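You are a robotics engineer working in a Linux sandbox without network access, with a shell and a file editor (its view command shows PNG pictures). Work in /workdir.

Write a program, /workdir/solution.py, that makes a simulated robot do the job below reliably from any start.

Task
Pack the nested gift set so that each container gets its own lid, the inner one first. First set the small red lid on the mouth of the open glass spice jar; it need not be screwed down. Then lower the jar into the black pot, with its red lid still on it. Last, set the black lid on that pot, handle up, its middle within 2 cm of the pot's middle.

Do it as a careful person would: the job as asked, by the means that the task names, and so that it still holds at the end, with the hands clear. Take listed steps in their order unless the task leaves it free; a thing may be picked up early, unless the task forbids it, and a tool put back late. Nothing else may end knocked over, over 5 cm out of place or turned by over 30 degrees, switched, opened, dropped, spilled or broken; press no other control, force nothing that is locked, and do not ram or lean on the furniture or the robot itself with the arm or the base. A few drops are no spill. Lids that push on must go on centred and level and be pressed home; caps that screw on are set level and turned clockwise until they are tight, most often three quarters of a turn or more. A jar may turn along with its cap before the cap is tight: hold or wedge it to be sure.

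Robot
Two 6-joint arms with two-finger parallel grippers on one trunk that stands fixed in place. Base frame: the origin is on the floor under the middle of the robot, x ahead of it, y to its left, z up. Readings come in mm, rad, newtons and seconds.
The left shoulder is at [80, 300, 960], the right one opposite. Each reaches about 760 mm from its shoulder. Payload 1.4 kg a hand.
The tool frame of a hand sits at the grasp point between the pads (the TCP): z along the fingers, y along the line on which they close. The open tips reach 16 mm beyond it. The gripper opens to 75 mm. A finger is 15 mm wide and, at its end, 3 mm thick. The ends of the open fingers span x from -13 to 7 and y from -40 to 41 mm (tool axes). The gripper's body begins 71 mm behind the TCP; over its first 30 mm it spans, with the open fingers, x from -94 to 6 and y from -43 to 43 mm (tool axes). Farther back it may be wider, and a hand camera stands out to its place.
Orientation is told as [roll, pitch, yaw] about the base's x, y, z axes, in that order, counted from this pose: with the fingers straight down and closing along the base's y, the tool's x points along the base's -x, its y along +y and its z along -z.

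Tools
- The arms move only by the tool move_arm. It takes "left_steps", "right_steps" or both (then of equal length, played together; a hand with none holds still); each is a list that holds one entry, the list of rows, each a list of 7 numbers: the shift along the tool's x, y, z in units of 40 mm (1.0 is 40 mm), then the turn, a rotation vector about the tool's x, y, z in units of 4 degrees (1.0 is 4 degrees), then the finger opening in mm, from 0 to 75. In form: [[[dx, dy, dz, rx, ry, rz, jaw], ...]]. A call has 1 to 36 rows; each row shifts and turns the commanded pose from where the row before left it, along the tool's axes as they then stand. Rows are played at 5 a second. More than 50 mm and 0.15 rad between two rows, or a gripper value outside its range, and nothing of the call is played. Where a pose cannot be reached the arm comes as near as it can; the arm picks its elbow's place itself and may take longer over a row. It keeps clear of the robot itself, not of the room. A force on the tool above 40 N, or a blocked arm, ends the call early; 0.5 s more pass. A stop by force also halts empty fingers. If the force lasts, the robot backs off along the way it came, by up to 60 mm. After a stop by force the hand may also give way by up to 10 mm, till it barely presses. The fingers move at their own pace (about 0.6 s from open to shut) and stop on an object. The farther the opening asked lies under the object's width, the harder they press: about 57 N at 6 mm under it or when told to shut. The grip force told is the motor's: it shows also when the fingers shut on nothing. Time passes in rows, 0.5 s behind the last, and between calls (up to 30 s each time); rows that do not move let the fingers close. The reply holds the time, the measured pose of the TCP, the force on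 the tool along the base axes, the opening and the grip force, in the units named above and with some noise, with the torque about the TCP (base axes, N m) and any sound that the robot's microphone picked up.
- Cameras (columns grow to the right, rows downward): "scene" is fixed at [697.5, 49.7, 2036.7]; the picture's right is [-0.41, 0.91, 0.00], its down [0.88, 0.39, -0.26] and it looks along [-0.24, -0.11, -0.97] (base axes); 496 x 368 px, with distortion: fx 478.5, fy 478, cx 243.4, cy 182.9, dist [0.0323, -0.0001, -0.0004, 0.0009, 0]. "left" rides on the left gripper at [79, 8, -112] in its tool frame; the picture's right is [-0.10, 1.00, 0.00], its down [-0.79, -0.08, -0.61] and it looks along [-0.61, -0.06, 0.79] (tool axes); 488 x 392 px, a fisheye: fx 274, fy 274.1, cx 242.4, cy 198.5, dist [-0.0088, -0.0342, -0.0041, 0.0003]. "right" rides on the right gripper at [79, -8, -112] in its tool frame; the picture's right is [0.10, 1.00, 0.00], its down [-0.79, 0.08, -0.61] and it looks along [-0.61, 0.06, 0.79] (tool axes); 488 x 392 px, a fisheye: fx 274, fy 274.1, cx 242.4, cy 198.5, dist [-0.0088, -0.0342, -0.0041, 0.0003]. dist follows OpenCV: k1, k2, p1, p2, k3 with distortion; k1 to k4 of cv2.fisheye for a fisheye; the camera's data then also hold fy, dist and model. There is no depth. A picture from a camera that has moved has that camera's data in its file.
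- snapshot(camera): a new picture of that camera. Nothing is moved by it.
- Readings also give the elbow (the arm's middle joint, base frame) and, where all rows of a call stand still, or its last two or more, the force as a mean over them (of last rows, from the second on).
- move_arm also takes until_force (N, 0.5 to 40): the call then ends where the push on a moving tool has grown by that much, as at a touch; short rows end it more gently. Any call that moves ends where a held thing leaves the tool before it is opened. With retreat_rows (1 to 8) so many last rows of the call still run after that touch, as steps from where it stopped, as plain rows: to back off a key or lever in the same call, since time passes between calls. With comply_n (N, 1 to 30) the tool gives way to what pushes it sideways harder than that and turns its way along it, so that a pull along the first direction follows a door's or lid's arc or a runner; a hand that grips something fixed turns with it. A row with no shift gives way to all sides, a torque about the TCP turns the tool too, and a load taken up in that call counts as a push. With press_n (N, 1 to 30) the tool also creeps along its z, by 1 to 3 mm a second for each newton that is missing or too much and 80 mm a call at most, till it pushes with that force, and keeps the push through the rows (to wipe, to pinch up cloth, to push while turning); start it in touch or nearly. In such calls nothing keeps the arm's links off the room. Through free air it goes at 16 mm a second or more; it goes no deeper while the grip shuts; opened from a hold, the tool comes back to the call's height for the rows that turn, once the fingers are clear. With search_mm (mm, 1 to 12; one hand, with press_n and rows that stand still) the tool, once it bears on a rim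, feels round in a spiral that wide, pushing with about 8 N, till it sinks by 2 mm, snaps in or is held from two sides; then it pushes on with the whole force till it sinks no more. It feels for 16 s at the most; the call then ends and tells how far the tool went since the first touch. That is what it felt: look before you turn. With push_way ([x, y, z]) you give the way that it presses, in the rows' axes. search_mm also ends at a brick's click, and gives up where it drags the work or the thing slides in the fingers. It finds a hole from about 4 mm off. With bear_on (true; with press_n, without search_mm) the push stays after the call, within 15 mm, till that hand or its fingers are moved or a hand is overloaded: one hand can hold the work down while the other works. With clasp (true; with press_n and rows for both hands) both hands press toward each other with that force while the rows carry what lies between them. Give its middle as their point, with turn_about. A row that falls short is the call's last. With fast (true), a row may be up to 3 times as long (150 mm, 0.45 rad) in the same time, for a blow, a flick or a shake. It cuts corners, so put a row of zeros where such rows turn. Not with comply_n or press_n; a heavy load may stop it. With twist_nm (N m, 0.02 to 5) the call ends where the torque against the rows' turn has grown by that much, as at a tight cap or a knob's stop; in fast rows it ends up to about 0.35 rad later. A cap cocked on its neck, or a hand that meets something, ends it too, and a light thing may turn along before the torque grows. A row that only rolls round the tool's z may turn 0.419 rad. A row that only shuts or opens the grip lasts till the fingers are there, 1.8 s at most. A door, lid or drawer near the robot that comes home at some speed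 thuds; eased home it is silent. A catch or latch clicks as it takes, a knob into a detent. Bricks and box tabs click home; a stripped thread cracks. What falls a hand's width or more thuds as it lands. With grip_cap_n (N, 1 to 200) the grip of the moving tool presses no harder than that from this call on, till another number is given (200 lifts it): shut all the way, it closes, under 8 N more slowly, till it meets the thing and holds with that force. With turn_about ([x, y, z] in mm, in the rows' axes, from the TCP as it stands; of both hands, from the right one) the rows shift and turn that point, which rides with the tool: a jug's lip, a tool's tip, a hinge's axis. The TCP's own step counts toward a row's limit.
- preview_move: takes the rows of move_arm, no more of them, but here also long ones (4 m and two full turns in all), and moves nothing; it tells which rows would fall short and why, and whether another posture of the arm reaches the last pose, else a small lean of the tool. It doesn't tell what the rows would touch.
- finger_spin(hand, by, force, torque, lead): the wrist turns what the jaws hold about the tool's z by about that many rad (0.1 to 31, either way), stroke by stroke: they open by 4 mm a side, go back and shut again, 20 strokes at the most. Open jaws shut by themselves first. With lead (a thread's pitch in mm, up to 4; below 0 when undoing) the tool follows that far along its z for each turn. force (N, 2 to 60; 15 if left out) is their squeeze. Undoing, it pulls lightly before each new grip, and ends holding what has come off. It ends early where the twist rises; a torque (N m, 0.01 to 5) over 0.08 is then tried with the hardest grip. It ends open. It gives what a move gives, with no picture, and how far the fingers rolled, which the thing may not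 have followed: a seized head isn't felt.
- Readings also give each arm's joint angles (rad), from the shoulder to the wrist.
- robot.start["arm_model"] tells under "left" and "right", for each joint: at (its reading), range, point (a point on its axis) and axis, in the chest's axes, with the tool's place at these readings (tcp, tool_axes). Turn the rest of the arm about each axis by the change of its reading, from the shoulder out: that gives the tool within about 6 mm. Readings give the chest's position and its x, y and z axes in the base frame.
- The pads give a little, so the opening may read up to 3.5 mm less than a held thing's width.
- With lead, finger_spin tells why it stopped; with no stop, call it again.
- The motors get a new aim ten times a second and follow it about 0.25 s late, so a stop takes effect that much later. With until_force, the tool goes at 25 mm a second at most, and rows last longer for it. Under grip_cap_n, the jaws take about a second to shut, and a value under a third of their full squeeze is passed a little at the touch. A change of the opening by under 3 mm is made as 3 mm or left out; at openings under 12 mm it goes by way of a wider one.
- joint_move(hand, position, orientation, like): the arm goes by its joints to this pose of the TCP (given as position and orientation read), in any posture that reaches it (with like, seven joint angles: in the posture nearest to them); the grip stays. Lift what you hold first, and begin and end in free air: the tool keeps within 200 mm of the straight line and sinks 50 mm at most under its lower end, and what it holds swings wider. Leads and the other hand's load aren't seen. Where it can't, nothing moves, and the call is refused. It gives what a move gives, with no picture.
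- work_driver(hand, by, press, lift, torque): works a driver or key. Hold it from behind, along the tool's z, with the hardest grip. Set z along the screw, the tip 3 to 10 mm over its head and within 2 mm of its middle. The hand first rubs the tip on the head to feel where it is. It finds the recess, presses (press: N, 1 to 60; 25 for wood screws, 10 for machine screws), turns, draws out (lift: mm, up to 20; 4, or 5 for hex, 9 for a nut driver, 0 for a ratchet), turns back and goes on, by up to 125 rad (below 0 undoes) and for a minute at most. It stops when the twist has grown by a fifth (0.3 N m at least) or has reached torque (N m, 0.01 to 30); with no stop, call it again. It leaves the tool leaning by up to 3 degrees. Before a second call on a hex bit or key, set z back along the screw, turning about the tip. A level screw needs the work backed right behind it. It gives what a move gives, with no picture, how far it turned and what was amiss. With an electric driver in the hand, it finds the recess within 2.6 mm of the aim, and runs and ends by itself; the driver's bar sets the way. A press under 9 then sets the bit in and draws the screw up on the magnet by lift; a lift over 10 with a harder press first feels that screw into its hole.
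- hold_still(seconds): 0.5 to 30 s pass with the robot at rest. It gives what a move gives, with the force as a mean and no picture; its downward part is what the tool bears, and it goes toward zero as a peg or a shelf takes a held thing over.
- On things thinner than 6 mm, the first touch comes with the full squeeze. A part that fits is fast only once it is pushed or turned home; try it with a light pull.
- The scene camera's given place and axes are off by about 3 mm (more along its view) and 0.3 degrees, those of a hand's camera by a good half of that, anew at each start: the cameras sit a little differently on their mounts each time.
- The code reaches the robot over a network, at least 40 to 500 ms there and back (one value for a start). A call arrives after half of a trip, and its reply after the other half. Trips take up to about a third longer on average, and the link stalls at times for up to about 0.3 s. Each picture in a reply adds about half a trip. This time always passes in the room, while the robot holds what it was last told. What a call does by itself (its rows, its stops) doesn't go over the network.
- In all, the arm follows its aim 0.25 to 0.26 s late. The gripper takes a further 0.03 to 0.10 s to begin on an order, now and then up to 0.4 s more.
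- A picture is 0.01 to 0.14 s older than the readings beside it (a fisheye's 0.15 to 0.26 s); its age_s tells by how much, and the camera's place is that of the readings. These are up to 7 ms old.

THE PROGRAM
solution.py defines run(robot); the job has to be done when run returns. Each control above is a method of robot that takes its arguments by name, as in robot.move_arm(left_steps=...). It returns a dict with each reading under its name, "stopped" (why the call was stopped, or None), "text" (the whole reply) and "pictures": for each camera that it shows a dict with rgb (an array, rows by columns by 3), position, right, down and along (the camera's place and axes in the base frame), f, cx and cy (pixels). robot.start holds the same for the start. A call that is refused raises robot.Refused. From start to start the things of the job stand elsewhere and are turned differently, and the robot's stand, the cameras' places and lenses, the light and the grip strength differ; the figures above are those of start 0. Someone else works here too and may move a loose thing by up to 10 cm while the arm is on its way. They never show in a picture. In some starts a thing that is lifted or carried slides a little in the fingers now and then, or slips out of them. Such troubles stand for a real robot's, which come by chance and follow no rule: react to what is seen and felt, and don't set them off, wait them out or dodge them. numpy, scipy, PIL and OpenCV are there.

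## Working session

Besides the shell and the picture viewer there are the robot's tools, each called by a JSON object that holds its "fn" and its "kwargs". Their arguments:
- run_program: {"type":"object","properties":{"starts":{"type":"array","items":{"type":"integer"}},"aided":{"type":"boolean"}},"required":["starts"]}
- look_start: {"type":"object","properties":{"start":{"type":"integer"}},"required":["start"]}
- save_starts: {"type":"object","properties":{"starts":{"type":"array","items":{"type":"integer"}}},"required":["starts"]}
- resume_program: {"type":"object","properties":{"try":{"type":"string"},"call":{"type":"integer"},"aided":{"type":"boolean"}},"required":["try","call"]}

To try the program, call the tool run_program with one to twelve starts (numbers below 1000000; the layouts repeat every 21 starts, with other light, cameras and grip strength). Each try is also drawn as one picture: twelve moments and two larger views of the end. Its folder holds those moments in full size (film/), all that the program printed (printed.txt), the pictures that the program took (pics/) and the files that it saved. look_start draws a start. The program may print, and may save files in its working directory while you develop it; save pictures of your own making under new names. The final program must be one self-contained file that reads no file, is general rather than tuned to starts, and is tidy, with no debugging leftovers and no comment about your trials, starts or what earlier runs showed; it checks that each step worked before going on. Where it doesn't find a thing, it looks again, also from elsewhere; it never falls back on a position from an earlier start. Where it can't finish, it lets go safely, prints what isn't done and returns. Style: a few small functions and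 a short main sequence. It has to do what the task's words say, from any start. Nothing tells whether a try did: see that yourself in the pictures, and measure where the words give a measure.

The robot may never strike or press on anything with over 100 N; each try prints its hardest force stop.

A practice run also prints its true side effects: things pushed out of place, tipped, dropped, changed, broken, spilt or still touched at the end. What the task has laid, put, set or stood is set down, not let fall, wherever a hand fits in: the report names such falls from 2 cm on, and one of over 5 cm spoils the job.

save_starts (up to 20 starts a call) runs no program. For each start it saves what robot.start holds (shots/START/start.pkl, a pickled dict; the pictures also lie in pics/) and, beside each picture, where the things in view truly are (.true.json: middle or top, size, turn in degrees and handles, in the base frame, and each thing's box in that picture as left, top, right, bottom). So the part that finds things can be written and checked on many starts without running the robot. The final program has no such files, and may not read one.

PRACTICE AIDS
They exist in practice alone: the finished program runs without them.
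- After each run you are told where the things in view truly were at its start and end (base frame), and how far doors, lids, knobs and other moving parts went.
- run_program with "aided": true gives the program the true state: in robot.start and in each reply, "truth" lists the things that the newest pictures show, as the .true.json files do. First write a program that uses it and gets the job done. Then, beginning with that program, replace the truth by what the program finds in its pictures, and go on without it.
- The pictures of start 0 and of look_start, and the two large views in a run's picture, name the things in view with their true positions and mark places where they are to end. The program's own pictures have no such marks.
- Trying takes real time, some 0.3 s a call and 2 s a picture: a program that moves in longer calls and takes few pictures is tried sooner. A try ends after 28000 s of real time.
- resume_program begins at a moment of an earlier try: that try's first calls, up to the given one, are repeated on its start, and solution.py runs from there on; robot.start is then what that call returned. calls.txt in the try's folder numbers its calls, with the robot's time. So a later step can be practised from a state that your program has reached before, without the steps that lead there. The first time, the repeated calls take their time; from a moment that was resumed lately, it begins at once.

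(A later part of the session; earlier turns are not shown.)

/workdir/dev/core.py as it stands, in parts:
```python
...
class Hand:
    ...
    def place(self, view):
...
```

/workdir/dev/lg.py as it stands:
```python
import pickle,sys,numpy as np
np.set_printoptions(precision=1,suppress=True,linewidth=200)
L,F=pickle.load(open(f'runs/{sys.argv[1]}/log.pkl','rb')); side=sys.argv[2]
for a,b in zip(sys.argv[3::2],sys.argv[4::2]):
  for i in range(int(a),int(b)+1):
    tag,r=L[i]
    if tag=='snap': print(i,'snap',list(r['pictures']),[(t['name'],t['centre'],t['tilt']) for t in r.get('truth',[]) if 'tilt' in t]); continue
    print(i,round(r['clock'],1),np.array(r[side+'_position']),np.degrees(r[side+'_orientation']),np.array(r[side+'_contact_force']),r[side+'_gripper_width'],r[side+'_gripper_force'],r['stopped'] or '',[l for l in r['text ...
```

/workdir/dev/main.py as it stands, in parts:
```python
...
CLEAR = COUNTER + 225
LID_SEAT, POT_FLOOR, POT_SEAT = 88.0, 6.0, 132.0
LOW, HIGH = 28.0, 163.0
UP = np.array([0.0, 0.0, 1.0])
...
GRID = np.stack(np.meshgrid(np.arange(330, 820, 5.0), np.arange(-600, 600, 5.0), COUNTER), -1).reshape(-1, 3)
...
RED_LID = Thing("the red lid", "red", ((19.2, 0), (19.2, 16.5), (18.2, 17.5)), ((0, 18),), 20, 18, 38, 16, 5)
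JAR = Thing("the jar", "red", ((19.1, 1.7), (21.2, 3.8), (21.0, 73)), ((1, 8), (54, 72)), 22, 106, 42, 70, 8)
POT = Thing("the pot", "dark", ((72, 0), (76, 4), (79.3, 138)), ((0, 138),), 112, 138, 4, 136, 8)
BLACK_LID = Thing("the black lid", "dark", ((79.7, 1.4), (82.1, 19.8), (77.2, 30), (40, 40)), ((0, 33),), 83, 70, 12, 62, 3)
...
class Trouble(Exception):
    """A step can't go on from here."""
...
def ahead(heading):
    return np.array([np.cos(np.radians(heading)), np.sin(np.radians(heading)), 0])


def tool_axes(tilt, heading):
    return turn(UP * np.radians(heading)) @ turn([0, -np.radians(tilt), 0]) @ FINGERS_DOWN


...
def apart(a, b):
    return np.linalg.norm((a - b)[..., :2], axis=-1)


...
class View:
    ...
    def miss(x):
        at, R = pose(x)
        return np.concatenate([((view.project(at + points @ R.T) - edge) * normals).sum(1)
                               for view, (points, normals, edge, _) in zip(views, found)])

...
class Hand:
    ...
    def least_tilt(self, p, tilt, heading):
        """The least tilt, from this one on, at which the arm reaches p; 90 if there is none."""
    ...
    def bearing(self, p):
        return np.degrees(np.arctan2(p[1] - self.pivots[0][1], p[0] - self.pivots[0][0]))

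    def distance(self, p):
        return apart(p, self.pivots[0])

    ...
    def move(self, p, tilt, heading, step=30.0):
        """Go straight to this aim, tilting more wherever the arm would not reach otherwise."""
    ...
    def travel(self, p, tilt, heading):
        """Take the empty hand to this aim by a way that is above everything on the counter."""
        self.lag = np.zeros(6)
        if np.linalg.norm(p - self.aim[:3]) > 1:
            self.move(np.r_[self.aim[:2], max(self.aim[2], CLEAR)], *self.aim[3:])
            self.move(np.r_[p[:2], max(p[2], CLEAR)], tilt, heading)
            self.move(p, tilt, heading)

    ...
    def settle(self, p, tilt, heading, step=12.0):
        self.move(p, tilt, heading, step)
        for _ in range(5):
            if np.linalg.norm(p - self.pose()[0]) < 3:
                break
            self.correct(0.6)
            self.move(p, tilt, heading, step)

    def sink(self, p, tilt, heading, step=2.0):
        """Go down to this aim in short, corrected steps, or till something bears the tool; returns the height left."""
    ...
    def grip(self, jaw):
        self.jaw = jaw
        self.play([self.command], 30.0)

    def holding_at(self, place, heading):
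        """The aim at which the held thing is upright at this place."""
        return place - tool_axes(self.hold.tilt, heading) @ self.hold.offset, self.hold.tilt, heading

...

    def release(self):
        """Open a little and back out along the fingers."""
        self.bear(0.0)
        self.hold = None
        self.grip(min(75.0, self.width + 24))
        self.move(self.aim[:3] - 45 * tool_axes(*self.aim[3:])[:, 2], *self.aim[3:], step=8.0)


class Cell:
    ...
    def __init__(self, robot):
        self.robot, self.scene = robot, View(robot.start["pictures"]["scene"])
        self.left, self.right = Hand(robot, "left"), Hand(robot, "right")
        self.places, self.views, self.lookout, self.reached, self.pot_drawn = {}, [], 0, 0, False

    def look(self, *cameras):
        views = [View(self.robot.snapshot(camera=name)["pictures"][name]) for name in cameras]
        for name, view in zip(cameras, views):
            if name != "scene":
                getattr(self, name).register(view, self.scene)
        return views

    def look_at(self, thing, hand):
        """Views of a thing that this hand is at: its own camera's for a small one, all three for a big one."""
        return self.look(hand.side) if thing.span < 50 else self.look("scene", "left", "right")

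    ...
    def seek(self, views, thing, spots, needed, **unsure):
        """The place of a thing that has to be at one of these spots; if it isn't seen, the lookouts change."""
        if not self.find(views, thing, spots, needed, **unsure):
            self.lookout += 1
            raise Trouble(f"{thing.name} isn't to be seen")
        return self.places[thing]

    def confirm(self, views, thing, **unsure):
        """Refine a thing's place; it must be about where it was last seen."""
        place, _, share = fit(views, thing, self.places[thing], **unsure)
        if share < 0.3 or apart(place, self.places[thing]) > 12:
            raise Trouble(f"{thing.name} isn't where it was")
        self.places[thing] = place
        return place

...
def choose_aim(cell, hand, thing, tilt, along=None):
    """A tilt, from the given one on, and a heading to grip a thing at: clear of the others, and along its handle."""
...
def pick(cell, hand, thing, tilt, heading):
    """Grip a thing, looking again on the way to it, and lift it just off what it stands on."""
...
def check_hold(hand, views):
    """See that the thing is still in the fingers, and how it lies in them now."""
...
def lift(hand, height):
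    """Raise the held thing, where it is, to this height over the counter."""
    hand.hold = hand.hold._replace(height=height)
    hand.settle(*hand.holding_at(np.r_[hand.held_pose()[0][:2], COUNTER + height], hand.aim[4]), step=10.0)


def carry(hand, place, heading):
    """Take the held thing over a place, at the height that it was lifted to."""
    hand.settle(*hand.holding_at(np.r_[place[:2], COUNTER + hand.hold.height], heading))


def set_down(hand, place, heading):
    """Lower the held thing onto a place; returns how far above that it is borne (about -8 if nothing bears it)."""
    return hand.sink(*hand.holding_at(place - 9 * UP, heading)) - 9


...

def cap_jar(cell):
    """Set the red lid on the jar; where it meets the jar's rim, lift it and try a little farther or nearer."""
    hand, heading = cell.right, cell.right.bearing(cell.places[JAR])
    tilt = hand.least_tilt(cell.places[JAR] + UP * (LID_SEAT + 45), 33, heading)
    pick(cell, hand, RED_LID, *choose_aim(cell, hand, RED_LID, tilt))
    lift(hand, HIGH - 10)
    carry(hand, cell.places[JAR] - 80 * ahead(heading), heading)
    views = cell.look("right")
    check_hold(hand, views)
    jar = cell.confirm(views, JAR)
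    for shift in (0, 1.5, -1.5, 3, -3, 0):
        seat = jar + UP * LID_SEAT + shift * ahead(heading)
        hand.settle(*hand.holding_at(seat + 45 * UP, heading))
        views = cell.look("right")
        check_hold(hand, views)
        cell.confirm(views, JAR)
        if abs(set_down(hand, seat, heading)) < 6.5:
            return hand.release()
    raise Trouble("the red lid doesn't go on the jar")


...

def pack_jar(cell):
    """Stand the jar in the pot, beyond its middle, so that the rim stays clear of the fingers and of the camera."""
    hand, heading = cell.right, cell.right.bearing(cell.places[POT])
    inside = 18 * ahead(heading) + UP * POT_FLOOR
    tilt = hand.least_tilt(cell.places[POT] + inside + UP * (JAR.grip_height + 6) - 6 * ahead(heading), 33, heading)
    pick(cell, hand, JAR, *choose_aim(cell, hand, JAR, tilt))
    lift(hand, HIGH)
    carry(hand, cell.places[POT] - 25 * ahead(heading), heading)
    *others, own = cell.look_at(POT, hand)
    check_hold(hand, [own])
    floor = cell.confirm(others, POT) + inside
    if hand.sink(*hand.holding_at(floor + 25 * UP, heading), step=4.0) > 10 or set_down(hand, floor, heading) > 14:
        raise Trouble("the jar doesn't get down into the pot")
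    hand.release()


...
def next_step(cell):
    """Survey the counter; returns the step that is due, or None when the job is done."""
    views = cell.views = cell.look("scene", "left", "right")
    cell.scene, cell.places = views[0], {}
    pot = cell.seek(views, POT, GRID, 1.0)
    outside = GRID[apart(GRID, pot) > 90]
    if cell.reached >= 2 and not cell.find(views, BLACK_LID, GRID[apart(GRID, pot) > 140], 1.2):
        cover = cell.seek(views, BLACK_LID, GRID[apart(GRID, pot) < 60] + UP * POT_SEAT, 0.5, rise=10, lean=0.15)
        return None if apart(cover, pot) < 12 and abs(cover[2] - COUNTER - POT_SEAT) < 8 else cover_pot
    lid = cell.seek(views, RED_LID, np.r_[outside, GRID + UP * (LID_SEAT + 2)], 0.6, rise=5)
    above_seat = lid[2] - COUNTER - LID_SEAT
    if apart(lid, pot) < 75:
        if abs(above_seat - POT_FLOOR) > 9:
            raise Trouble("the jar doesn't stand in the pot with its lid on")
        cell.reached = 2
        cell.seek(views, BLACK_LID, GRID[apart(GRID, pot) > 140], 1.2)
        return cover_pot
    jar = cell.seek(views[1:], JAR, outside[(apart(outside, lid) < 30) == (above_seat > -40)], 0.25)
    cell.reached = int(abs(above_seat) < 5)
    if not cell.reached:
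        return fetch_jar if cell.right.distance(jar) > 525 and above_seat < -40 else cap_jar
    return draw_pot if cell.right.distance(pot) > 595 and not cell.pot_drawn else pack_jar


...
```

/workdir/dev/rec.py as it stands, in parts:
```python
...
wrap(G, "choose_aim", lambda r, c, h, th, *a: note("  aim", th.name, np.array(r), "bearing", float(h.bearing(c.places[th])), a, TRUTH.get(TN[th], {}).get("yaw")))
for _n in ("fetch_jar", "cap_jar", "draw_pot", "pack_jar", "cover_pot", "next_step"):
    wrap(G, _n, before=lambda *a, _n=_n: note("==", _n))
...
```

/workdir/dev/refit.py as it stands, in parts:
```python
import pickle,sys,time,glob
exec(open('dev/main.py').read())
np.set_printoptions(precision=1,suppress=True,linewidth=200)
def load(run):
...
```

```bash
cd /workdir; cat > dev/nt.sh <<'E'
#!/bin/sh
# compact notes: drop surveys' routine lines
cut -c1-220 runs/$1/notes.txt | awk '/== next_step/{s=1;n++} /== [fcdpl]/{s=0} {if(!s || /TROUBLE|STOP|Trace|Error/) print}' | grep -v "look [a-z]*  \[" | sed -E 's/ +/ /g; s/\[ /[/g; s/ \]/]/g; s/ lag \[[^]]*\]//; s/ lean \[-?0\. -?0\.\]//; s/ moved \[[^]]*\]//; s/ the / /; s/(settle|sink) (right|left) \[[^]]*\]/\1/; s/(miss \[[^]]*\]) \[[^]]*\]/\1/; s/ tilt 0$//'
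E
sh dev/nt.sh 014_start82
```

```text
[9] == cap_jar
[9] aim red lid [33. 3.5] bearing 3.48 (33,) -90.00
[13] fit red lid 1 [507.1 -272.4 912.7] q 1.00 | err [-2.9 -2.4 -1.3]
[16] settle [33. 3.5] miss [-0.3 -0. 0.4] tilt 33.00 
[17] fit red lid 1 [507.2 -272.6 912.9] q 1.00 | err [-2.8 -2.6 -1.1]
[31] sink [33. 3.5] miss [-0.1 -0.7 -0.4] tilt 33.00 -0.37
[32] grip right 0.00 -> 38.00
[33] fit red lid 1 [507.2 -271.9 913.2] q 0.97 | err [-2.8 -1.9 -0.8]
[35] settle [33. 3.5] miss [-0.5 -0.3 -2.1] tilt 32.97 
[36] fit red lid 1 [505.1 -272.5 938.8] lean [1.6 0.2] q 1.00 | err [-3.6 -2.4 -0.2] tilt 1
[36] hold [8.8 0.8 17.7] -> [9.6 0.6 16.3] 32.97 -> 33.54 w 38.00
[39] settle [33.5 3.5] miss [-0.2 0. 2.2] tilt 33.54 
[43] settle [33.5 -4.7] miss [0. -0.7 -0.7] tilt 33.54 
[44] fit red lid 1 [478.9 -335. 1066.8] lean [1.6 -0.4] q 0.93 | err [-4.8 -2.1 -0.2]
[44] hold [9.6 0.6 16.3] -> [10.5 0.6 15.1] 33.54 -> 34.64 w 38.00
[44] fit jar 1 [560.4 -341.2 913.9] q 0.74 | err [-4.6 -2.2 -0.1]
[48] settle [34.6 -4.7] miss [0.2 -0.2 0.8] tilt 34.64 
[49] fit red lid 1 [561.4 -342.7 1047.5] lean [-0.5 -0.] q 1.00 | err [-4.7 -2.7 -0.5] tilt 2
[49] hold [10.5 0.6 15.1] -> [10.1 0.6 15.9] 34.64 -> 34.26 w 38.00
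[49] fit jar 1 [563.2 -341.4 913.9] q 0.40 | err [-1.8 -2.4 -0.1]
[70] sink [34.3 -4.7] miss [-0.9 0.6 9.7] tilt 34.35 9.71
[71] grip right 62.00 -> 62.00
[78] == draw_pot
[84] settle [63.8 30.8] miss [-0.8 -0.4 0.9] tilt 63.79 
[87] look right MISS [0. 0. 0.] [0. 0. 0.]
[87] fit pot 3 [612.5 30.1 914.1] q 0.50 | err [-3.5 -3. 0.1]
[92] sink [63.8 30.8] miss [2. -0.5 0.8] tilt 63.79 0.85
[93] grip right 0.00 -> 7.00
[95] grip right 31.00 -> 30.90
[102] == pack_jar
[102] aim jar [47.7 -4.6] bearing -4.63 (47.6953125,) -118.00
[106] fit jar 1 [562.2 -341.1 913.9] q 0.78 | err [-4.8 -2.1 -0.1]
[109] settle [47.7 -4.6] miss [-0.5 1.1 1.3] tilt 47.70 
[110] fit jar 1 [563. -341.3 913.9] q 0.60 | err [-4. -2.3 -0.1]
[139] sink [47.7 -4.6] miss [0.1 0.4 0.9] tilt 47.70 0.88
[140] grip right 0.00 -> 41.90
[141] fit jar 1 [563.6 -341.7 914.] q 0.78 | err [-3.4 -2.7 -0.]
[145] settle [48.1 -4.6] miss [-0.2 0.3 3.] tilt 48.10 
[146] fit jar 1 [559.4 -341.4 946.5] lean [1.5 -0.3] q 0.80 | err [-5.3 -2.7 2.5] tilt 1
[146] hold [52.7 0.8 55.9] -> [53.4 0.7 51.9] 48.10 -> 49.15 w 41.90
[150] settle [49.2 -4.6] miss [0.8 0.9 -0.2] tilt 49.15 
[152] settle [49.2 30.7] miss [0.3 -2.4 1.6] tilt 61.28 
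[155] look right MISS [0. 0. 0.] [0. 0. 0.]
[155] fit jar 1 [574. 2.1 1080.6] lean [-9.7 -5.7] q 0.78 | err [-6.5 -0.9 1.6] tilt 13
[155] hold [53.4 0.7 51.9] -> [53.3 0.8 53.] 49.15 -> 49.65 w 41.90
[155] fit pot 2 [580.5 9.4 913.9] q 0.51 | err [-3.5 -2.6 -0.1]
[189] sink [49.7 30.7] miss [-0.3 1. -1.4] tilt 49.65 -1.41
[197] sink [49.7 30.7] miss [-0. 0.6 12.4] tilt 49.65 12.41
[198] grip right 65.90 -> 65.90
[205] == cover_pot
[205] aim black lid [62.1 -17.5] bearing 2.47 (62.0703125, np.int64(162)) -19.00
[211] fit black lid 3 [533.9 320.5 913.8] q 0.83 | err [-5. -4.5 -0.2]
[214] settle [62.1 -17.5] miss [-0.3 0.4 0.8] tilt 62.07 
[217] fit black lid 3 [535.1 319.8 913.9] q 0.83 | err [-3.9 -5.2 -0.1]
[235] sink [62.1 -17.5] miss [0.5 -0.2 0.6] tilt 62.07 0.65
[236] grip left 0.00 -> 11.60
[239] look left MISS [0. 0. 0.] [0. 0. 0.]
[239] fit black lid 3 [535. 319. 913.9] q 0.78 | err [-4. -6. -0.1]
[243] settle [62.1 -17.5] miss [-2. -0.9 -1.7] tilt 62.05 
[246] fit black lid 3 [533.4 321.1 934.] lean [2.3 -2.2] q 0.70 | err [-2.2 -4.2 -4.] tilt 2
[246] hold [54.9 -0.9 30.7] -> [58.5 2.2 33.6] 62.05 -> 63.47 w 11.40
[249] settle [63.5 -17.5] miss [-2.5 -0.5 1.3] tilt 63.47 
[250] settle [63.5 -30.3] miss [-1.2 -0.2 -1.1] tilt 65.12 
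[253] look left MISS [0. 0. 0.] [0. 0. 0.]
[253] fit black lid 3 [571.6 -0.8 1084.2] lean [-0.4 1.4] q 0.76 | err [-1.6 -3. 1.2] tilt 2
[253] hold [58.5 2.2 33.6] -> [59.2 2.2 36.3] 63.47 -> 63.79 w 11.40
[253] fit pot 3 [568.1 2.1 913.8] q 0.62 | err [-3.9 -2.8 -0.2]
[255] settle [63.8 -30.3] miss [0.5 1.2 -1.9] tilt 65.02 
[273] sink [63.8 -30.3] miss [-0.6 -0.1 12.6] tilt 63.79 12.65
[275] grip left 35.40 -> 35.50
```

View /workdir/runs/014_start82/film.png

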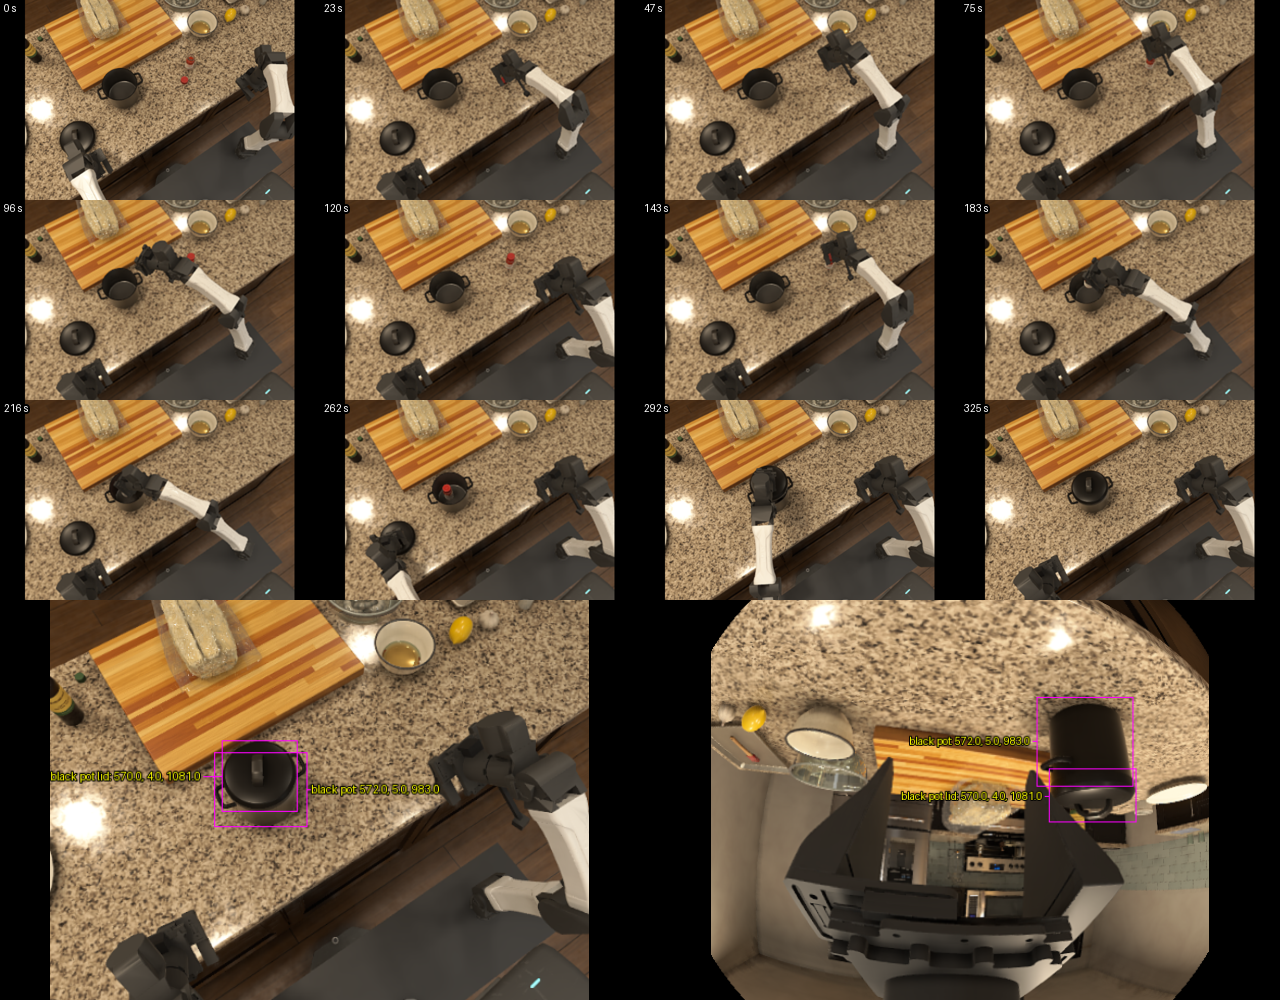

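```bash
cd /workdir && python dev/lg.py 014_start82 right 176 205 | cut -c1-210 | sed -E 's/ +/ /g'; grep -n "" runs/014_start82/calls.txt | sed -n '199,204p' | cut -c1-200
```

```text
176 205.7 [ 583.9 14.7 1064.8] [ 3.8 -54.8 26. ] [9.6 5.6 1.9] 41.9 58.2 
177 206.6 [ 583.8 14.2 1058.1] [ 3.7 -54.4 26. ] [9.7 5.7 3.2] 41.9 57.5 
178 207.5 [ 584.3 15.4 1058.4] [ 3.8 -54.7 26. ] [-3.9 -2.4 -4.5] 41.9 57.6 
179 208.6 [ 586.1 15.5 1055.2] [ 3.7 -54.7 26. ] [7.1 3.9 2.1] 41.9 57.2 
180 209.5 [ 585.9 14.3 1056.3] [ 3.5 -54.7 26.2] [ 3. 1.2 -0.8] 41.9 58.0 
181 210.4 [ 585.4 16. 1055.8] [ 3.6 -54.7 26. ] [-9.1 -6.2 -5.8] 41.9 57.6 
182 211.4 [ 588.9 18.4 1053.1] [ 3.3 -54.4 26.3] [-10.4 -6.5 -6.1] 41.9 57.6 
183 212.4 [ 590.6 17.3 1050.4] [ 3.6 -54.2 25.9] [-13.2 -8.1 -7.8] 41.9 57.3 
184 213.5 [ 590.6 19.5 1046.3] [ 3.3 -54.1 26.2] [8.8 4.3 3. ] 41.9 57.9 
185 214.5 [ 592.1 19. 1042.4] [ 3.3 -53.3 26.2] [-7.6 -4.2 -5.5] 41.9 58.0 
186 215.4 [ 593.9 19.8 1041.4] [ 3.3 -53.5 26.1] [1.5 0.6 1.7] 41.9 57.6 
187 216.4 [ 594.8 18.9 1031.2] [ 3.2 -52.2 26.2] [-14.2 -7.4 -7.9] 41.9 58.4 
188 217.3 [ 594.9 20.3 1031.7] [ 3.2 -52.4 26.3] [5.4 2.5 1.4] 41.9 58.0 
189 218.2 [ 595.3 22.4 1025. ] [ 3.1 -51.6 26.4] [-7.1 -4.6 -4.2] 41.9 57.4 
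190 219.2 [ 595.7 22.1 1014.9] [ 3. -50.8 26.5] [5.5 3.3 0.8] 41.9 57.8 
191 220.1 [ 595.2 21.8 1006.5] [ 2.9 -50.1 26.6] [10. 6.3 2. ] 41.9 57.5 
192 221.2 [ 595.8 20.2 1005.7] [ 2.9 -50.8 26.4] [15. 7.9 3.8] 41.9 58.3 
193 222.1 [ 595.8 21.7 1005.1] [ 3. -51.2 26.4] [4.2 2. 0. ] 41.9 58.0 
194 223.0 [ 595.8 22.5 1005.1] [ 3.1 -51.9 26.4] [5.4 2.5 0.8] 41.9 57.4 
195 223.9 [ 596.8 22.2 1005.3] [ 3.2 -52.5 26.3] [9.6 5. 2.9] 41.9 58.2 
196 224.8 [ 595.8 21.5 1004.7] [ 3.4 -52.2 26.3] [-4.8 -2.9 -4.3] 41.9 58.0 
197 225.8 [ 595.6 22. 1004.9] [ 3.3 -52.2 26.4] [ 0.7 0.5 -1.4] 41.9 58.6 
198 226.9 [ 596.4 23. 1005.8] [ 3.3 -52.6 26.4] [3.7 1.3 0.6] 65.9 0.0 
199 228.8 [ 571.3 7.1 1039.4] [ 3.9 -54. 26.1] [7. 5.1 2.6] 65.9 0.0 
200 230.4 [ 568.8 5.6 1132.7] [ 4.7 -60.7 25. ] [6.6 4.4 3.9] 74.9 0.2 
201 234.1 [ 308.8 -297. 1174.9] [ 1.4 -40.2 4.8] [-1.6 0.3 -4.8] 74.9 0.0 
202 235.1 [ 308.6 -297. 1174.8] [ 1.4 -40.2 4.8] [ 0.1 0.4 -1.9] 74.9 0.0 
203 snap ['scene'] [('lid', [592.0, 14.0, 1017.0], 0), ('paprika jar', [592.0, 14.0, 970.0], 0), ('black pot', [572.0, 5.0, 983.0], 0), ('black pot lid', [539.0, 325.0, 949.0], 0)]
204 snap ['left'] [('lid', [592.0, 14.0, 1017.0], 0), ('paprika jar', [592.0, 14.0, 970.0], 0), ('black pot', [572.0, 5.0, 983.0], 0), ('black pot lid', [539.0, 325.0, 949.0], 0)]
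205 snap ['right'] [('lid', [592.0, 14.0, 1017.0], 0), ('paprika jar', [592.0, 14.0, 970.0], 0), ('black pot', [572.0, 5.0, 983.0], 0), ('black pot lid', [539.0, 325.0, 949.0], 0)]
199:199 228.8 s move_arm
200:200 230.4 s move_arm
201:201 234.1 s move_arm
202:202 235.1 s move_arm
203:203 235.3 s snapshot
204:204 235.7 s snapshot
```

```bash
cd /workdir && sh dev/nt.sh 014_start63 | grep -v "settle\|grip"; 
```

```text
[9] == fetch_jar
[9] aim jar [45.3 0.8] bearing 0.83 (35,) 3.00
[13] fit jar 1 [659.9 -292. 914.] q 0.72 | err [-0.1 3. -0.]
[17] fit jar 1 [664.5 -291.2 914.] q 0.70 | err [4.5 3.8 -0.]
[41] sink [45.3 0.8] miss [-1.5 0. -1.] tilt 45.31 -0.99
[43] fit jar 1 [661.6 -289.8 914.] q 0.72 | err [1.6 3.2 0.]
[47] fit jar 1 [659.8 -289.9 941.5] lean [-0.8 0.4] q 0.89 | err [0.1 3.5 0.5]
[47] hold [50.7 1.5 54.5] -> [50.8 1.3 53.6] 45.15 -> 44.09 w 42.10
[75] sink [44.1 -9.] miss [2.4 -0.7 8.3] tilt 44.09 8.27
[83] == cap_jar
[83] aim red lid [33. 4.1] bearing 4.12 (33,) -90.00
[87] fit red lid 1 [511.5 -266.2 913.4] q 0.97 | err [1.5 3.8 -0.6]
[91] fit red lid 1 [511.5 -266.6 913.3] q 1.00 | err [1.5 3.4 -0.7]
[106] sink [33. 4.1] miss [0. 0.5 -0.8] tilt 33.00 -0.83
[108] fit red lid 1 [512.2 -263.4 913.3] q 0.99 | err [2.2 3.6 -0.7]
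[111] fit red lid 1 [511.2 -263.5 939.5] lean [1.3 0.2] q 0.99 | err [1.4 3.6 -0.5] tilt 1
[111] hold [7. 2. 17.] -> [7.3 1.9 16.6] 32.83 -> 32.99 w 38.10
[116] fit red lid 1 [467.1 -362.5 1066.] lean [1. -0.6] q 0.90 | err [1.3 3.4 0.]
[116] hold [7.3 1.9 16.6] -> [7.8 1.8 15.6] 32.99 -> 33.44 w 38.10
[116] fit jar 1 [547.6 -376.6 914.] q 0.84 | err [0.6 3.4 0.]
[118] fit red lid 1 [546.9 -376.3 1049.5] lean [-0.8 -0.2] q 0.93 | err [0.8 3.7 -0.5] tilt 1
[118] hold [7.8 1.8 15.6] -> [7.7 1.8 15.9] 33.44 -> 32.91 w 38.10
[118] fit jar 1 [547.6 -376.2 914.] q 0.38 | err [0.6 3.8 0.]
[136] sink [32.9 -8.9] miss [-0.3 0.5 20.7] tilt 33.10 20.68
[139] fit red lid 1 [548.8 -377.1 1047.5] lean [-0.9 -0.1] q 0.94 | err [0.6 3.8 -1.5] tilt 1
[139] hold [7.7 1.8 15.9] -> [7.6 1.8 16.] 32.91 -> 32.74 w 38.10
[139] fit jar 1 [549.9 -375.9 914.] q 0.38 | err [2.9 4.1 -0.]
[155] sink [32.7 -8.9] miss [0.7 0.1 21.] tilt 32.81 21.01
[157] fit red lid 1 [547.8 -376.5 1048.3] lean [-1.2 0.2] q 0.94 | err [1.6 3.5 -0.7] tilt 1
[157] hold [7.6 1.8 16.] -> [7.6 1.8 16.1] 32.74 -> 32.71 w 38.10
[157] fit jar 1 [547.8 -376.4 914.] q 0.32 | err [0.8 3.7 -0.]
[181] sink [32.7 -8.9] miss [-0.9 0.5 9.1] tilt 32.71 9.12
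[189] == draw_pot
[198] look right MISS [0. 0. 0.] [0. 0. 0.]
[198] fit pot 3 [597.4 4.6 913.9] q 0.67 | err [1.4 4.6 -0.1]
[203] sink [57.3 29.5] miss [0.4 -1.6 -0.1] tilt 57.34 -0.09
[213] == pack_jar
[213] aim jar [40.6 -9.] bearing -8.96 (40.5703125,) -6.00
[217] fit jar 1 [545.1 -376.7 914.] q 0.89 | err [1.1 3.3 -0.]
[221] fit jar 1 [545.5 -376.6 913.9] q 0.82 | err [1.5 3.4 -0.1]
[249] sink [40.6 -9.] miss [-0.8 -0. -2.4] tilt 40.57 -2.36
[251] fit jar 1 [546.3 -377. 913.9] q 0.57 | err [2.3 3. -0.1]
[255] fit jar 1 [545.1 -375.8 942.7] lean [0.8 0.5] q 0.60 | err [2.8 3.6 -0.3]
[255] hold [41.8 1.5 60.5] -> [41.9 1.3 60.3] 40.34 -> 40.92 w 42.40
[262] look right MISS [0. 0. 0.] [0. 0. 0.]
[262] fit jar 1 [553.9 -20.5 1081.4] lean [-12. -6.] q 0.69 | err [-0.6 0.2 4.] tilt 13
[262] hold [41.9 1.3 60.3] -> [41.9 1.5 59.9] 40.92 -> 40.35 w 42.40
[262] fit pot 2 [561.5 -15.8 913.8] q 0.72 | err [2.5 3.1 -0.2]
[296] sink [40.3 29.6] miss [0.2 -0.2 -6.5] tilt 42.28 -6.49
[309] sink [40.3 29.6] miss [4.3 2.6 13.7] tilt 40.35 13.66
[317] == cover_pot
[317] aim black lid [61.2 -17.5] bearing -2.47 (61.2109375, np.int64(162)) -20.00
[323] fit black lid 3 [569.5 277.9 913.8] q 0.99 | err [-0.5 2.9 -0.2]
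[329] fit black lid 3 [570. 277.5 914.1] q 0.83 | err [-0. 2.5 0.1]
[347] sink [61.2 -17.5] miss [-0.9 -0.5 -0.4] tilt 61.21 -0.45
[351] fit black lid 3 [569.9 277.9 914.3] q 0.84 | err [-0.1 2.9 0.3]
[358] fit black lid 3 [569.5 280.4 931.8] lean [-0.6 -5.1] q 0.77 | err [-0.9 2.3 -5.3] tilt 2
[358] hold [53.6 1.6 33.1] -> [58. 3.6 36.4] 61.16 -> 60.38 w 11.60
[366] look left MISS [0. 0. 0.] [0. 0. 0.]
[366] fit black lid 3 [563.5 -19.4 1090.7] lean [-3.5 0.4] q 0.64 | err [-0.6 2.8 1.7] tilt 3
[366] hold [58. 3.6 36.4] -> [53.3 2.2 34.3] 60.38 -> 60.85 w 11.60
[366] fit pot 3 [562.6 -14.5 913.8] q 0.61 | err [4.6 4.5 -0.2]
[385] sink [60.8 -32.2] miss [-0.7 0.7 11.8] tilt 60.85 11.77
```

```bash
cd /workdir && cat > dev/seat.py <<'E'
# red lid seatings: radial/lateral true offset estimate along the last steps
import pickle,sys,re,numpy as np
np.set_printoptions(precision=1,suppress=True,linewidth=220)
vec=lambda l,k: np.array(re.search(k+r' \[([^]]*)\]',l).group(1).split(),float)
for run in sys.argv[1:]:
    L,F=pickle.load(open(f'runs/{run}/log.pkl','rb')); st=None; jar=None
    for l in open(f'runs/{run}/notes.txt'):
        if '==' in l: st=l.split()[2]; jar=None; held=False; continue
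        if st!='cap_jar' or not l.startswith('['): continue
        i=int(l[1:l.index(']')])
        if 'fit the jar' in l and jar is None and 'err' in l: jar=vec(l,'err'); jp=vec(l,'jar 1')
        if 'fit the red' in l and 'err' in l: lid=vec(l,'err'); lean=vec(l,'lean'); tl=l.split()[-1]
        if ' sink ' in l and jar is not None:
            aim=vec(l,'right'); miss=vec(l,'miss'); h=np.radians(float(re.findall(r'\[([^]]*)\]',l)[2].split()[1])); B=np.array([[np.cos(h),np.sin(h),0],[-np.sin(h),np.cos(h),0],[0,0,1]])
            P=np.array([L[k][1]['right_position'] for k in range(i-8,i+1)]); P=(P-P[-1]+miss)@B.T
            if 'a0' not in dir() or j0 is not jar: a0=aim; j0=jar
            off=9 if int(run[:3])>13 else 2
            print(run[4:],i,'OK  ' if miss[2]-off<6.5 else 'FAIL','shift %.1f'%((aim-a0)@B[0]),'vis',((jar-lid)@B.T)[:2],'tilt',tl,' '.join('%.0f:(%.1f,%.1f)'%(p[2]-off,p[0],p[1]) for p in P if 8<p[2]-off<17 or p is P[-1]),'end',P[-1]-[0,0,off])
E
python dev/seat.py 011_start4 013_start11 013_start13 013_start19 014_start63 014_start74 014_start82; sh dev/nt.sh 014_start74 | grep -v "settle\|grip" | awk '/TROUBLE/{p=1} {a[NR]=$0} p&&!q{for(i=NR-4;i<NR;i++)print a[i]; q=1} p' | head -60
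```

```text
start4 82 FAIL shift 0.0 vis [4.8 0.8] tilt 1 14:(1.6,0.0) 15:(1.1,0.2) 14:(1.2,0.1) 15:(0.8,-0.2) 15:(0.8,-0.3) 15:(-3.6,-0.2) end [-3.6 -0.2 15.2]
start4 97 FAIL shift 2.5 vis [5.4 0.4] tilt 1 15:(0.8,-0.8) 15:(0.8,-0.2) 15:(1.0,-0.4) 15:(0.6,0.0) 15:(0.3,-0.3) end [-2.8 -0.5 18.3]
start4 113 FAIL shift -2.6 vis [5.3 0.6] tilt 1 16:(0.3,0.3) 15:(2.0,0.3) 15:(1.9,0.2) 15:(1.7,-1.1) 14:(1.9,0.1) 15:(1.0,0.2) 14:(-5.2,-0.2) end [-5.2 -0.2 14.4]
start4 127 FAIL shift 5.0 vis [4.4 0.1] tilt 0 17:(1.1,-1.2) 15:(0.6,0.3) 15:(0.1,0.3) 15:(0.3,0.7) 15:(0.3,-0.0) 15:(1.6,0.2) 16:(-2.2,0.2) end [-2.2  0.2 16. ]
start4 145 FAIL shift -5.0 vis [4.6 0.6] tilt 1 16:(0.6,0.0) 15:(0.2,0.4) 15:(0.2,0.2) 14:(0.3,0.2) 14:(0.3,0.2) 14:(0.5,-0.2) 14:(-1.8,0.6) end [-1.8  0.6 14.4]
start4 218 FAIL shift 0.0 vis [6.  0.1] tilt 1 15:(0.2,-0.3) 15:(-0.3,-0.3) 15:(-0.2,-0.0) 15:(-0.1,0.2) 15:(-0.4,-0.2) end [-2.3 -0.3 19. ]
start4 232 FAIL shift 2.5 vis [4.7 0.5] tilt 1 16:(0.5,-0.1) 15:(0.4,-0.4) 15:(-0.1,-0.1) 15:(0.2,-0.1) 15:(0.7,-0.1) 15:(0.4,-0.4) 16:(-2.0,0.1) end [-2.   0.1 16.4]
start4 248 FAIL shift -2.5 vis [5.2 0.4] tilt 1 15:(1.2,1.4) 15:(0.8,-0.2) 15:(0.9,-0.2) 15:(0.7,0.0) 15:(0.7,-0.4) 16:(-2.2,0.8) end [-2.2  0.8 16.1]
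start4 262 FAIL shift 5.0 vis [4.9 1.1] tilt 1 16:(0.9,-0.5) 15:(1.3,0.1) 15:(1.1,0.5) 15:(1.2,0.2) 15:(1.0,0.0) 15:(1.0,0.3) 15:(-3.2,0.0) end [-3.2  0.  14.9]
start4 285 OK   shift -5.5 vis [5.2 0.5] tilt 1 9:(0.6,0.7) end [-2.2 -0.1  2.7]
start11 116 FAIL shift 0.0 vis [-2.3 -0.6] tilt 1 16:(-0.1,0.2) 14:(-0.2,0.0) 13:(0.7,0.1) 11:(1.0,-0.3) 11:(0.9,-0.2) 11:(0.8,-0.6) 11:(1.3,0.7) end [ 1.3  0.7 10.6]
start11 134 FAIL shift 1.8 vis [-2.1 -0.6] tilt 2 17:(0.7,-1.7) 16:(-0.3,-0.2) 13:(-0.9,0.5) 11:(-0.4,0.2) 11:(0.0,0.3) 11:(0.4,0.5) 10:(0.3,-0.4) end [ 0.3 -0.4 10.5]
start11 152 FAIL shift -1.4 vis [-1.5 -1.3] tilt 2 17:(0.4,0.1) 17:(-0.2,0.3) 14:(-1.3,0.3) 11:(-0.9,0.8) 12:(0.3,-0.1) 11:(0.9,-0.1) 11:(-0.5,0.7) end [-0.5  0.7 10.9]
start11 177 OK   shift 3.1 vis [-2.2 -0.8] tilt 2 10:(-0.1,-0.2) end [-1.  -0.1 -0.9]
start13 120 OK   shift 0.0 vis [ 0.1 -0.4] tilt 1 12:(-0.3,-0.3) 11:(0.0,-0.2) 8:(0.1,-0.0) end [-1.  -0.   2.8]
start19 69 OK   shift 0.0 vis [-2.4 -0.7] tilt 1 8:(0.1,0.2) end [-0.4  0.5 -0.5]
start63 136 FAIL shift 0.0 vis [-0.2 -0.3] tilt 1 17:(-0.4,-0.8) 17:(0.1,0.2) 16:(0.8,0.5) 13:(0.0,0.5) 12:(0.4,0.3) 12:(0.1,-0.3) 12:(-0.5,0.1) 12:(-0.4,0.4) end [-0.4  0.4 11.7]
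start63 155 FAIL shift 1.3 vis [ 0.1 -0.4] tilt 1 15:(0.4,0.2) 13:(-1.4,0.6) 13:(-1.0,0.3) 12:(0.3,0.4) 12:(0.5,0.6) 12:(0.7,0.2) end [ 0.7  0.2 12. ]
start63 181 OK   shift -1.7 vis [-1.  -0.3] tilt 1 12:(2.0,0.6) end [-1.   0.4  0.1]
start74 131 FAIL shift 0.0 vis [ 3.3 -0.4] tilt 1 17:(-1.1,0.5) end [-1.1  0.5 16.8]
start74 151 FAIL shift 1.4 vis [ 3.1 -0.7] tilt 1  end [ 0.7 -0.1 17.9]
start74 170 FAIL shift -1.9 vis [ 2.9 -0.6] tilt 1 17:(-1.0,-0.7) 16:(-0.8,1.0) end [-0.8  1.  16.5]
start74 188 FAIL shift 2.9 vis [3.4 0.2] tilt 1  end [-0.4 -0.2 17.6]
start74 208 FAIL shift -3.3 vis [ 2.7 -0.2] tilt 1 15:(0.6,0.2) 13:(0.6,0.3) 12:(0.4,0.2) 10:(0.6,-0.0) end [-0.4 -0.7  6.5]
start82 70 OK   shift 0.0 vis [0.1 0.5] tilt 2 9:(-0.4,0.3) end [-0.9  0.5  0.7]
[208] sink [33.6 -17.9] miss [-0.6 -0.5 15.5] tilt 33.61 15.55
[212] fit red lid 1 [531.3 -452.6 1045.6] lean [0.4 -0.5] q 0.96 | err [-0.7 -18.7 4.6] tilt 1
[212] hold [8.1 -0.7 13.3] -> [8.3 -0.7 13.1] 33.58 -> 33.68 w 37.70
[212] fit jar 1 [531.7 -452.6 913.9] q 0.00 | err [-1.3 -18.6 -38.1] tilt 1
[212] TROUBLE jar isn't where it was
[212] == let_go right
[228] sink [33.7 -4.3] miss [17. -0.6 101.9] tilt 33.68 101.90
[236] == pack_jar
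[236] aim jar [33. -4.5] bearing -4.53 (33,) -99.00
[240] fit jar 1 [576.6 -340.4 914.] q 0.83 | err [2.6 -17.4 -0.]
[245] fit jar 1 [575.9 -340.3 914.] q 0.71 | err [2. -17.3 -0.]
[268] sink [33. -4.5] miss [0. -0. 0.1] tilt 33.00 0.10
[270] fit jar 1 [577.4 -342.1 914.] q 0.71 | err [3.4 -17.1 -0.] tilt 1
[274] fit jar 1 [576. -341.2 941.5] lean [0.6 -0.8] q 0.79 | err [2.5 -17.9 0.5] tilt 1
[274] hold [35.5 -0.9 66.7] -> [35.9 -0.2 65.7] 33.07 -> 33.64 w 42.20
[282] fit jar 1 [463. -61.9 1078.4] lean [-6.4 -2.2] q 0.66 | err [3.4 -10.8 0.1] tilt 8
[282] hold [35.9 -0.2 65.7] -> [35.4 -0.3 69.6] 33.64 -> 33.95 w 42.20
[282] fit pot 2 [472.4 -53.3 914.1] q 0.83 | err [0.4 -12.3 0.1]
[316] sink [33.9 30.8] miss [0.3 -0.6 -4.6] tilt 33.95 -4.60
[325] sink [33.9 30.8] miss [0.5 0.5 12.2] tilt 33.95 12.20
[333] == cover_pot
[333] aim black lid [62.6 -38.1] bearing -3.12 (53.4765625, np.int64(117)) -66.00
[339] fit black lid 3 [692.9 264.4 914.1] q 0.74 | err [2.9 -9.6 0.1]
[344] fit black lid 3 [692.3 265.8 914.2] q 0.39 | err [2.3 -8.2 0.2]
[361] sink [62.6 -38.1] miss [-0.5 0.7 -4.2] tilt 63.04 -4.18
[365] look left MISS [0. 0. 0.] [0. 0. 0.]
[365] fit black lid 3 [690.9 265.5 914.2] q 0.42 | err [-0.1 -7.4 0.2]
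[372] fit black lid 3 [692.5 259.6 941.1] lean [-0.5 2.8] q 0.45 | err [3.2 -8.7 0.1] tilt 3
[372] hold [56.6 -1.9 27.8] -> [54.9 0.1 31.3] 63.57 -> 64.16 w 11.50
[381] look left MISS [0. 0. 0.] [0. 0. 0.]
[381] fit black lid 3 [480.2 -52.8 1087.4] lean [-2. 0.2] q 0.43 | err [0. -8.6 0.3] tilt 1
[381] hold [54.9 0.1 31.3] -> [53.9 5.4 37.3] 64.16 -> 62.21 w 11.50
[381] fit pot 3 [472.5 -53.1 914.] q 0.60 | err [0.5 -12.1 0.]
[400] sink [62.2 -40.6] miss [0.1 -0.2 15.4] tilt 62.21 15.43
```

```bash
cd /workdir && python - <<'E'
s=open('dev/main.py').read()
def rep(a,b):
    global s
    assert s.count(a)==1,a
    s=s.replace(a,b)
a=s.index('def cap_jar'); b=s.index('def pack_jar')
s=s[:a]+'''def lower_lid(cell, offset, heading):
    """Lower the held red lid to this offset from the jar, looking at both on the way; returns how high it is borne."""
    hand = cell.right
    hand.settle(*hand.holding_at(cell.places[JAR] + offset + 48 * UP, heading))
    hand.sink(*hand.holding_at(cell.places[JAR] + offset + 24 * UP, heading))
    views = cell.look("right")
    check_hold(hand, views)
    return set_down(hand, cell.confirm(views, JAR) + offset, heading)


def cap_jar(cell):
    """Feel for the jar's rim with the red lid, then try spots around the middle till the lid sinks over the neck."""
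    hand, heading = cell.right, cell.right.bearing(cell.places[JAR])
    forth, aside = ahead(heading), ahead(heading + 90)
    tilt = hand.least_tilt(cell.places[JAR] + UP * (LID_SEAT + 45), 33, heading)
    pick(cell, hand, RED_LID, *choose_aim(cell, hand, RED_LID, tilt))
    lift(hand, HIGH - 10)
    carry(hand, cell.places[JAR] - 80 * forth, heading)
    views = cell.look("right")
    check_hold(hand, views)
    cell.confirm(views, JAR)
    error = lower_lid(cell, LID_SEAT * UP - 6 * forth, heading) - LID_DEPTH
    if abs(error) > 9:
        raise Trouble("the jar's rim isn't where it was seen")
    # A jar that is seen too low lies along the camera's line of sight, so it is seen too far as well.
    seat = LID_SEAT * UP + error * (UP - 0.6 * forth)
    for x, y in ((0, 0), (-1, 0), (1, 0), (0, 0.8), (0, -0.8), (-2, 0), (2, 0), (0, 0)):
        if abs(lower_lid(cell, seat + x * forth + y * aside, heading)) < LID_DEPTH / 2:
            return hand.release()
    raise Trouble("the red lid doesn't go on the jar")


def slide_pot(cell, goal):
    """Pinch the pot's rim at its left side and slide the pot over the counter to this place."""
    hand, pot = cell.right, cell.places[POT]
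    heading = hand.bearing(pot)
    pinch = max(POT.profile)[0] * ahead(heading + 90) + UP * POT.grip_height
    tilt = max(hand.least_tilt(place + pinch + 25 * UP, 45, heading) for place in (pot, goal))
    pinch -= POT.grip_depth * tool_axes(tilt, heading)[:, 2]
    hand.jaw = 35.0
    hand.travel(pot + pinch + 60 * UP - 60 * ahead(heading), tilt, heading)
    hand.settle(pot + pinch + 25 * UP, tilt, heading)
    pot = cell.confirm(cell.look_at(POT, hand), POT)
    if hand.sink(pot + pinch, tilt, heading) > 6:
        raise Trouble("the fingers don't get round the pot's rim")
    hand.grip(0.0)
    if hand.width < POT.width - 1:
        raise Trouble("the fingers missed the pot's rim")
    hand.move(hand.aim[:3] + goal - pot, tilt, heading, 3.0)
    hand.release()


def draw_pot(cell):
    """Bring the pot near enough for the hand to reach down into it."""
    hand, pot = cell.right, cell.places[POT]
    if cell.pot_home is None:
        cell.pot_home = pot
    slide_pot(cell, pot - (hand.distance(pot) - 568) * ahead(hand.bearing(pot)))


def return_pot(cell):
    """Push the pot back to just short of where it stood."""
    pot = cell.places[POT]
    slide_pot(cell, cell.pot_home + 15 * (pot - cell.pot_home) / apart(pot, cell.pot_home))


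'''+s[b:]
rep('LID_SEAT, POT_FLOOR, POT_SEAT = 88.0, 6.0, 132.0','LID_SEAT, LID_DEPTH, POT_FLOOR, POT_SEAT = 88.0, 12.0, 6.0, 132.0')
rep('self.reached, self.pot_drawn = {}, [], 0, 0, False','self.reached, self.pot_home = {}, [], 0, 0, None')
rep('''        cell.seek(views, BLACK_LID, GRID[apart(GRID, pot) > 140], 1.2)
        return cover_pot
''','''        cell.seek(views, BLACK_LID, GRID[apart(GRID, pot) > 140], 1.2)
        return return_pot if cell.pot_home is not None and apart(pot, cell.pot_home) > 36 else cover_pot
''')
rep('cell.right.distance(pot) > 595 and not cell.pot_drawn else','cell.right.distance(pot) > 595 else')
rep('''    def release(self):
        """Open a little and back out along the fingers."""''','''    def release(self, gap=24.0):
        """Open by this much and back out along the fingers."""''')
rep('self.width + 24))','self.width + gap))')
rep('''        raise Trouble("the jar doesn't get down into the pot")
    hand.release()''','''        raise Trouble("the jar doesn't get down into the pot")
    hand.release(14.0)''')
open('dev/main.py','w').write(s)
r=open('dev/rec.py').read()
r=r.replace('"draw_pot", ','"draw_pot", "return_pot", ')
open('dev/rec.py','w').write(r)
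E
sed -i 's/== \[fcdpl\]/== [fcdplr]/' dev/nt.sh; cat dev/main.py dev/rec.py > solution.py; awk '/^\[2(29|3[0-6])\]/' runs/014_start74/notes.txt | cut -c1-170
```

```text
[229]   grip right 61.70 -> 61.80
[233] == next_step
[236]   look left  [0.1 0.  0.5] [ 0.1 -0.3 -0.1]
[236]   look right  [-1.8  0.6 -0.4] [-0.3  0.  -0.2]
[236]   fit the pot 3 [472.9 -53.9 914. ] moved [ 2.9 -3.9  0. ] lean [-0.  0.] q 0.82 | err [  0.9 -12.9   0. ] tilt 0
[236]   find the pot True [86 96 85] next 1.15
[236]   fit the red lid 3 [ 578.8 -341.  1003.8] moved [-1.2 -1.  -0.2] lean [ 0. -0.] q 1.00 | err [  4.8 -18.    1.8] tilt 0
[236]   find the red lid True [75 90 84] next 0.70
[236]   fit the jar 2 [ 575.9 -340.9  914. ] moved [ 0.9 -0.9 -0. ] lean [0. 0.] q 0.86 | err [  1.9 -17.9  -0. ] tilt 0
[236]   find the jar True [ 9 36] next 0
[236] == pack_jar
[236]   aim the jar [33.  -4.5] bearing -4.53 (33,) -99.00
```

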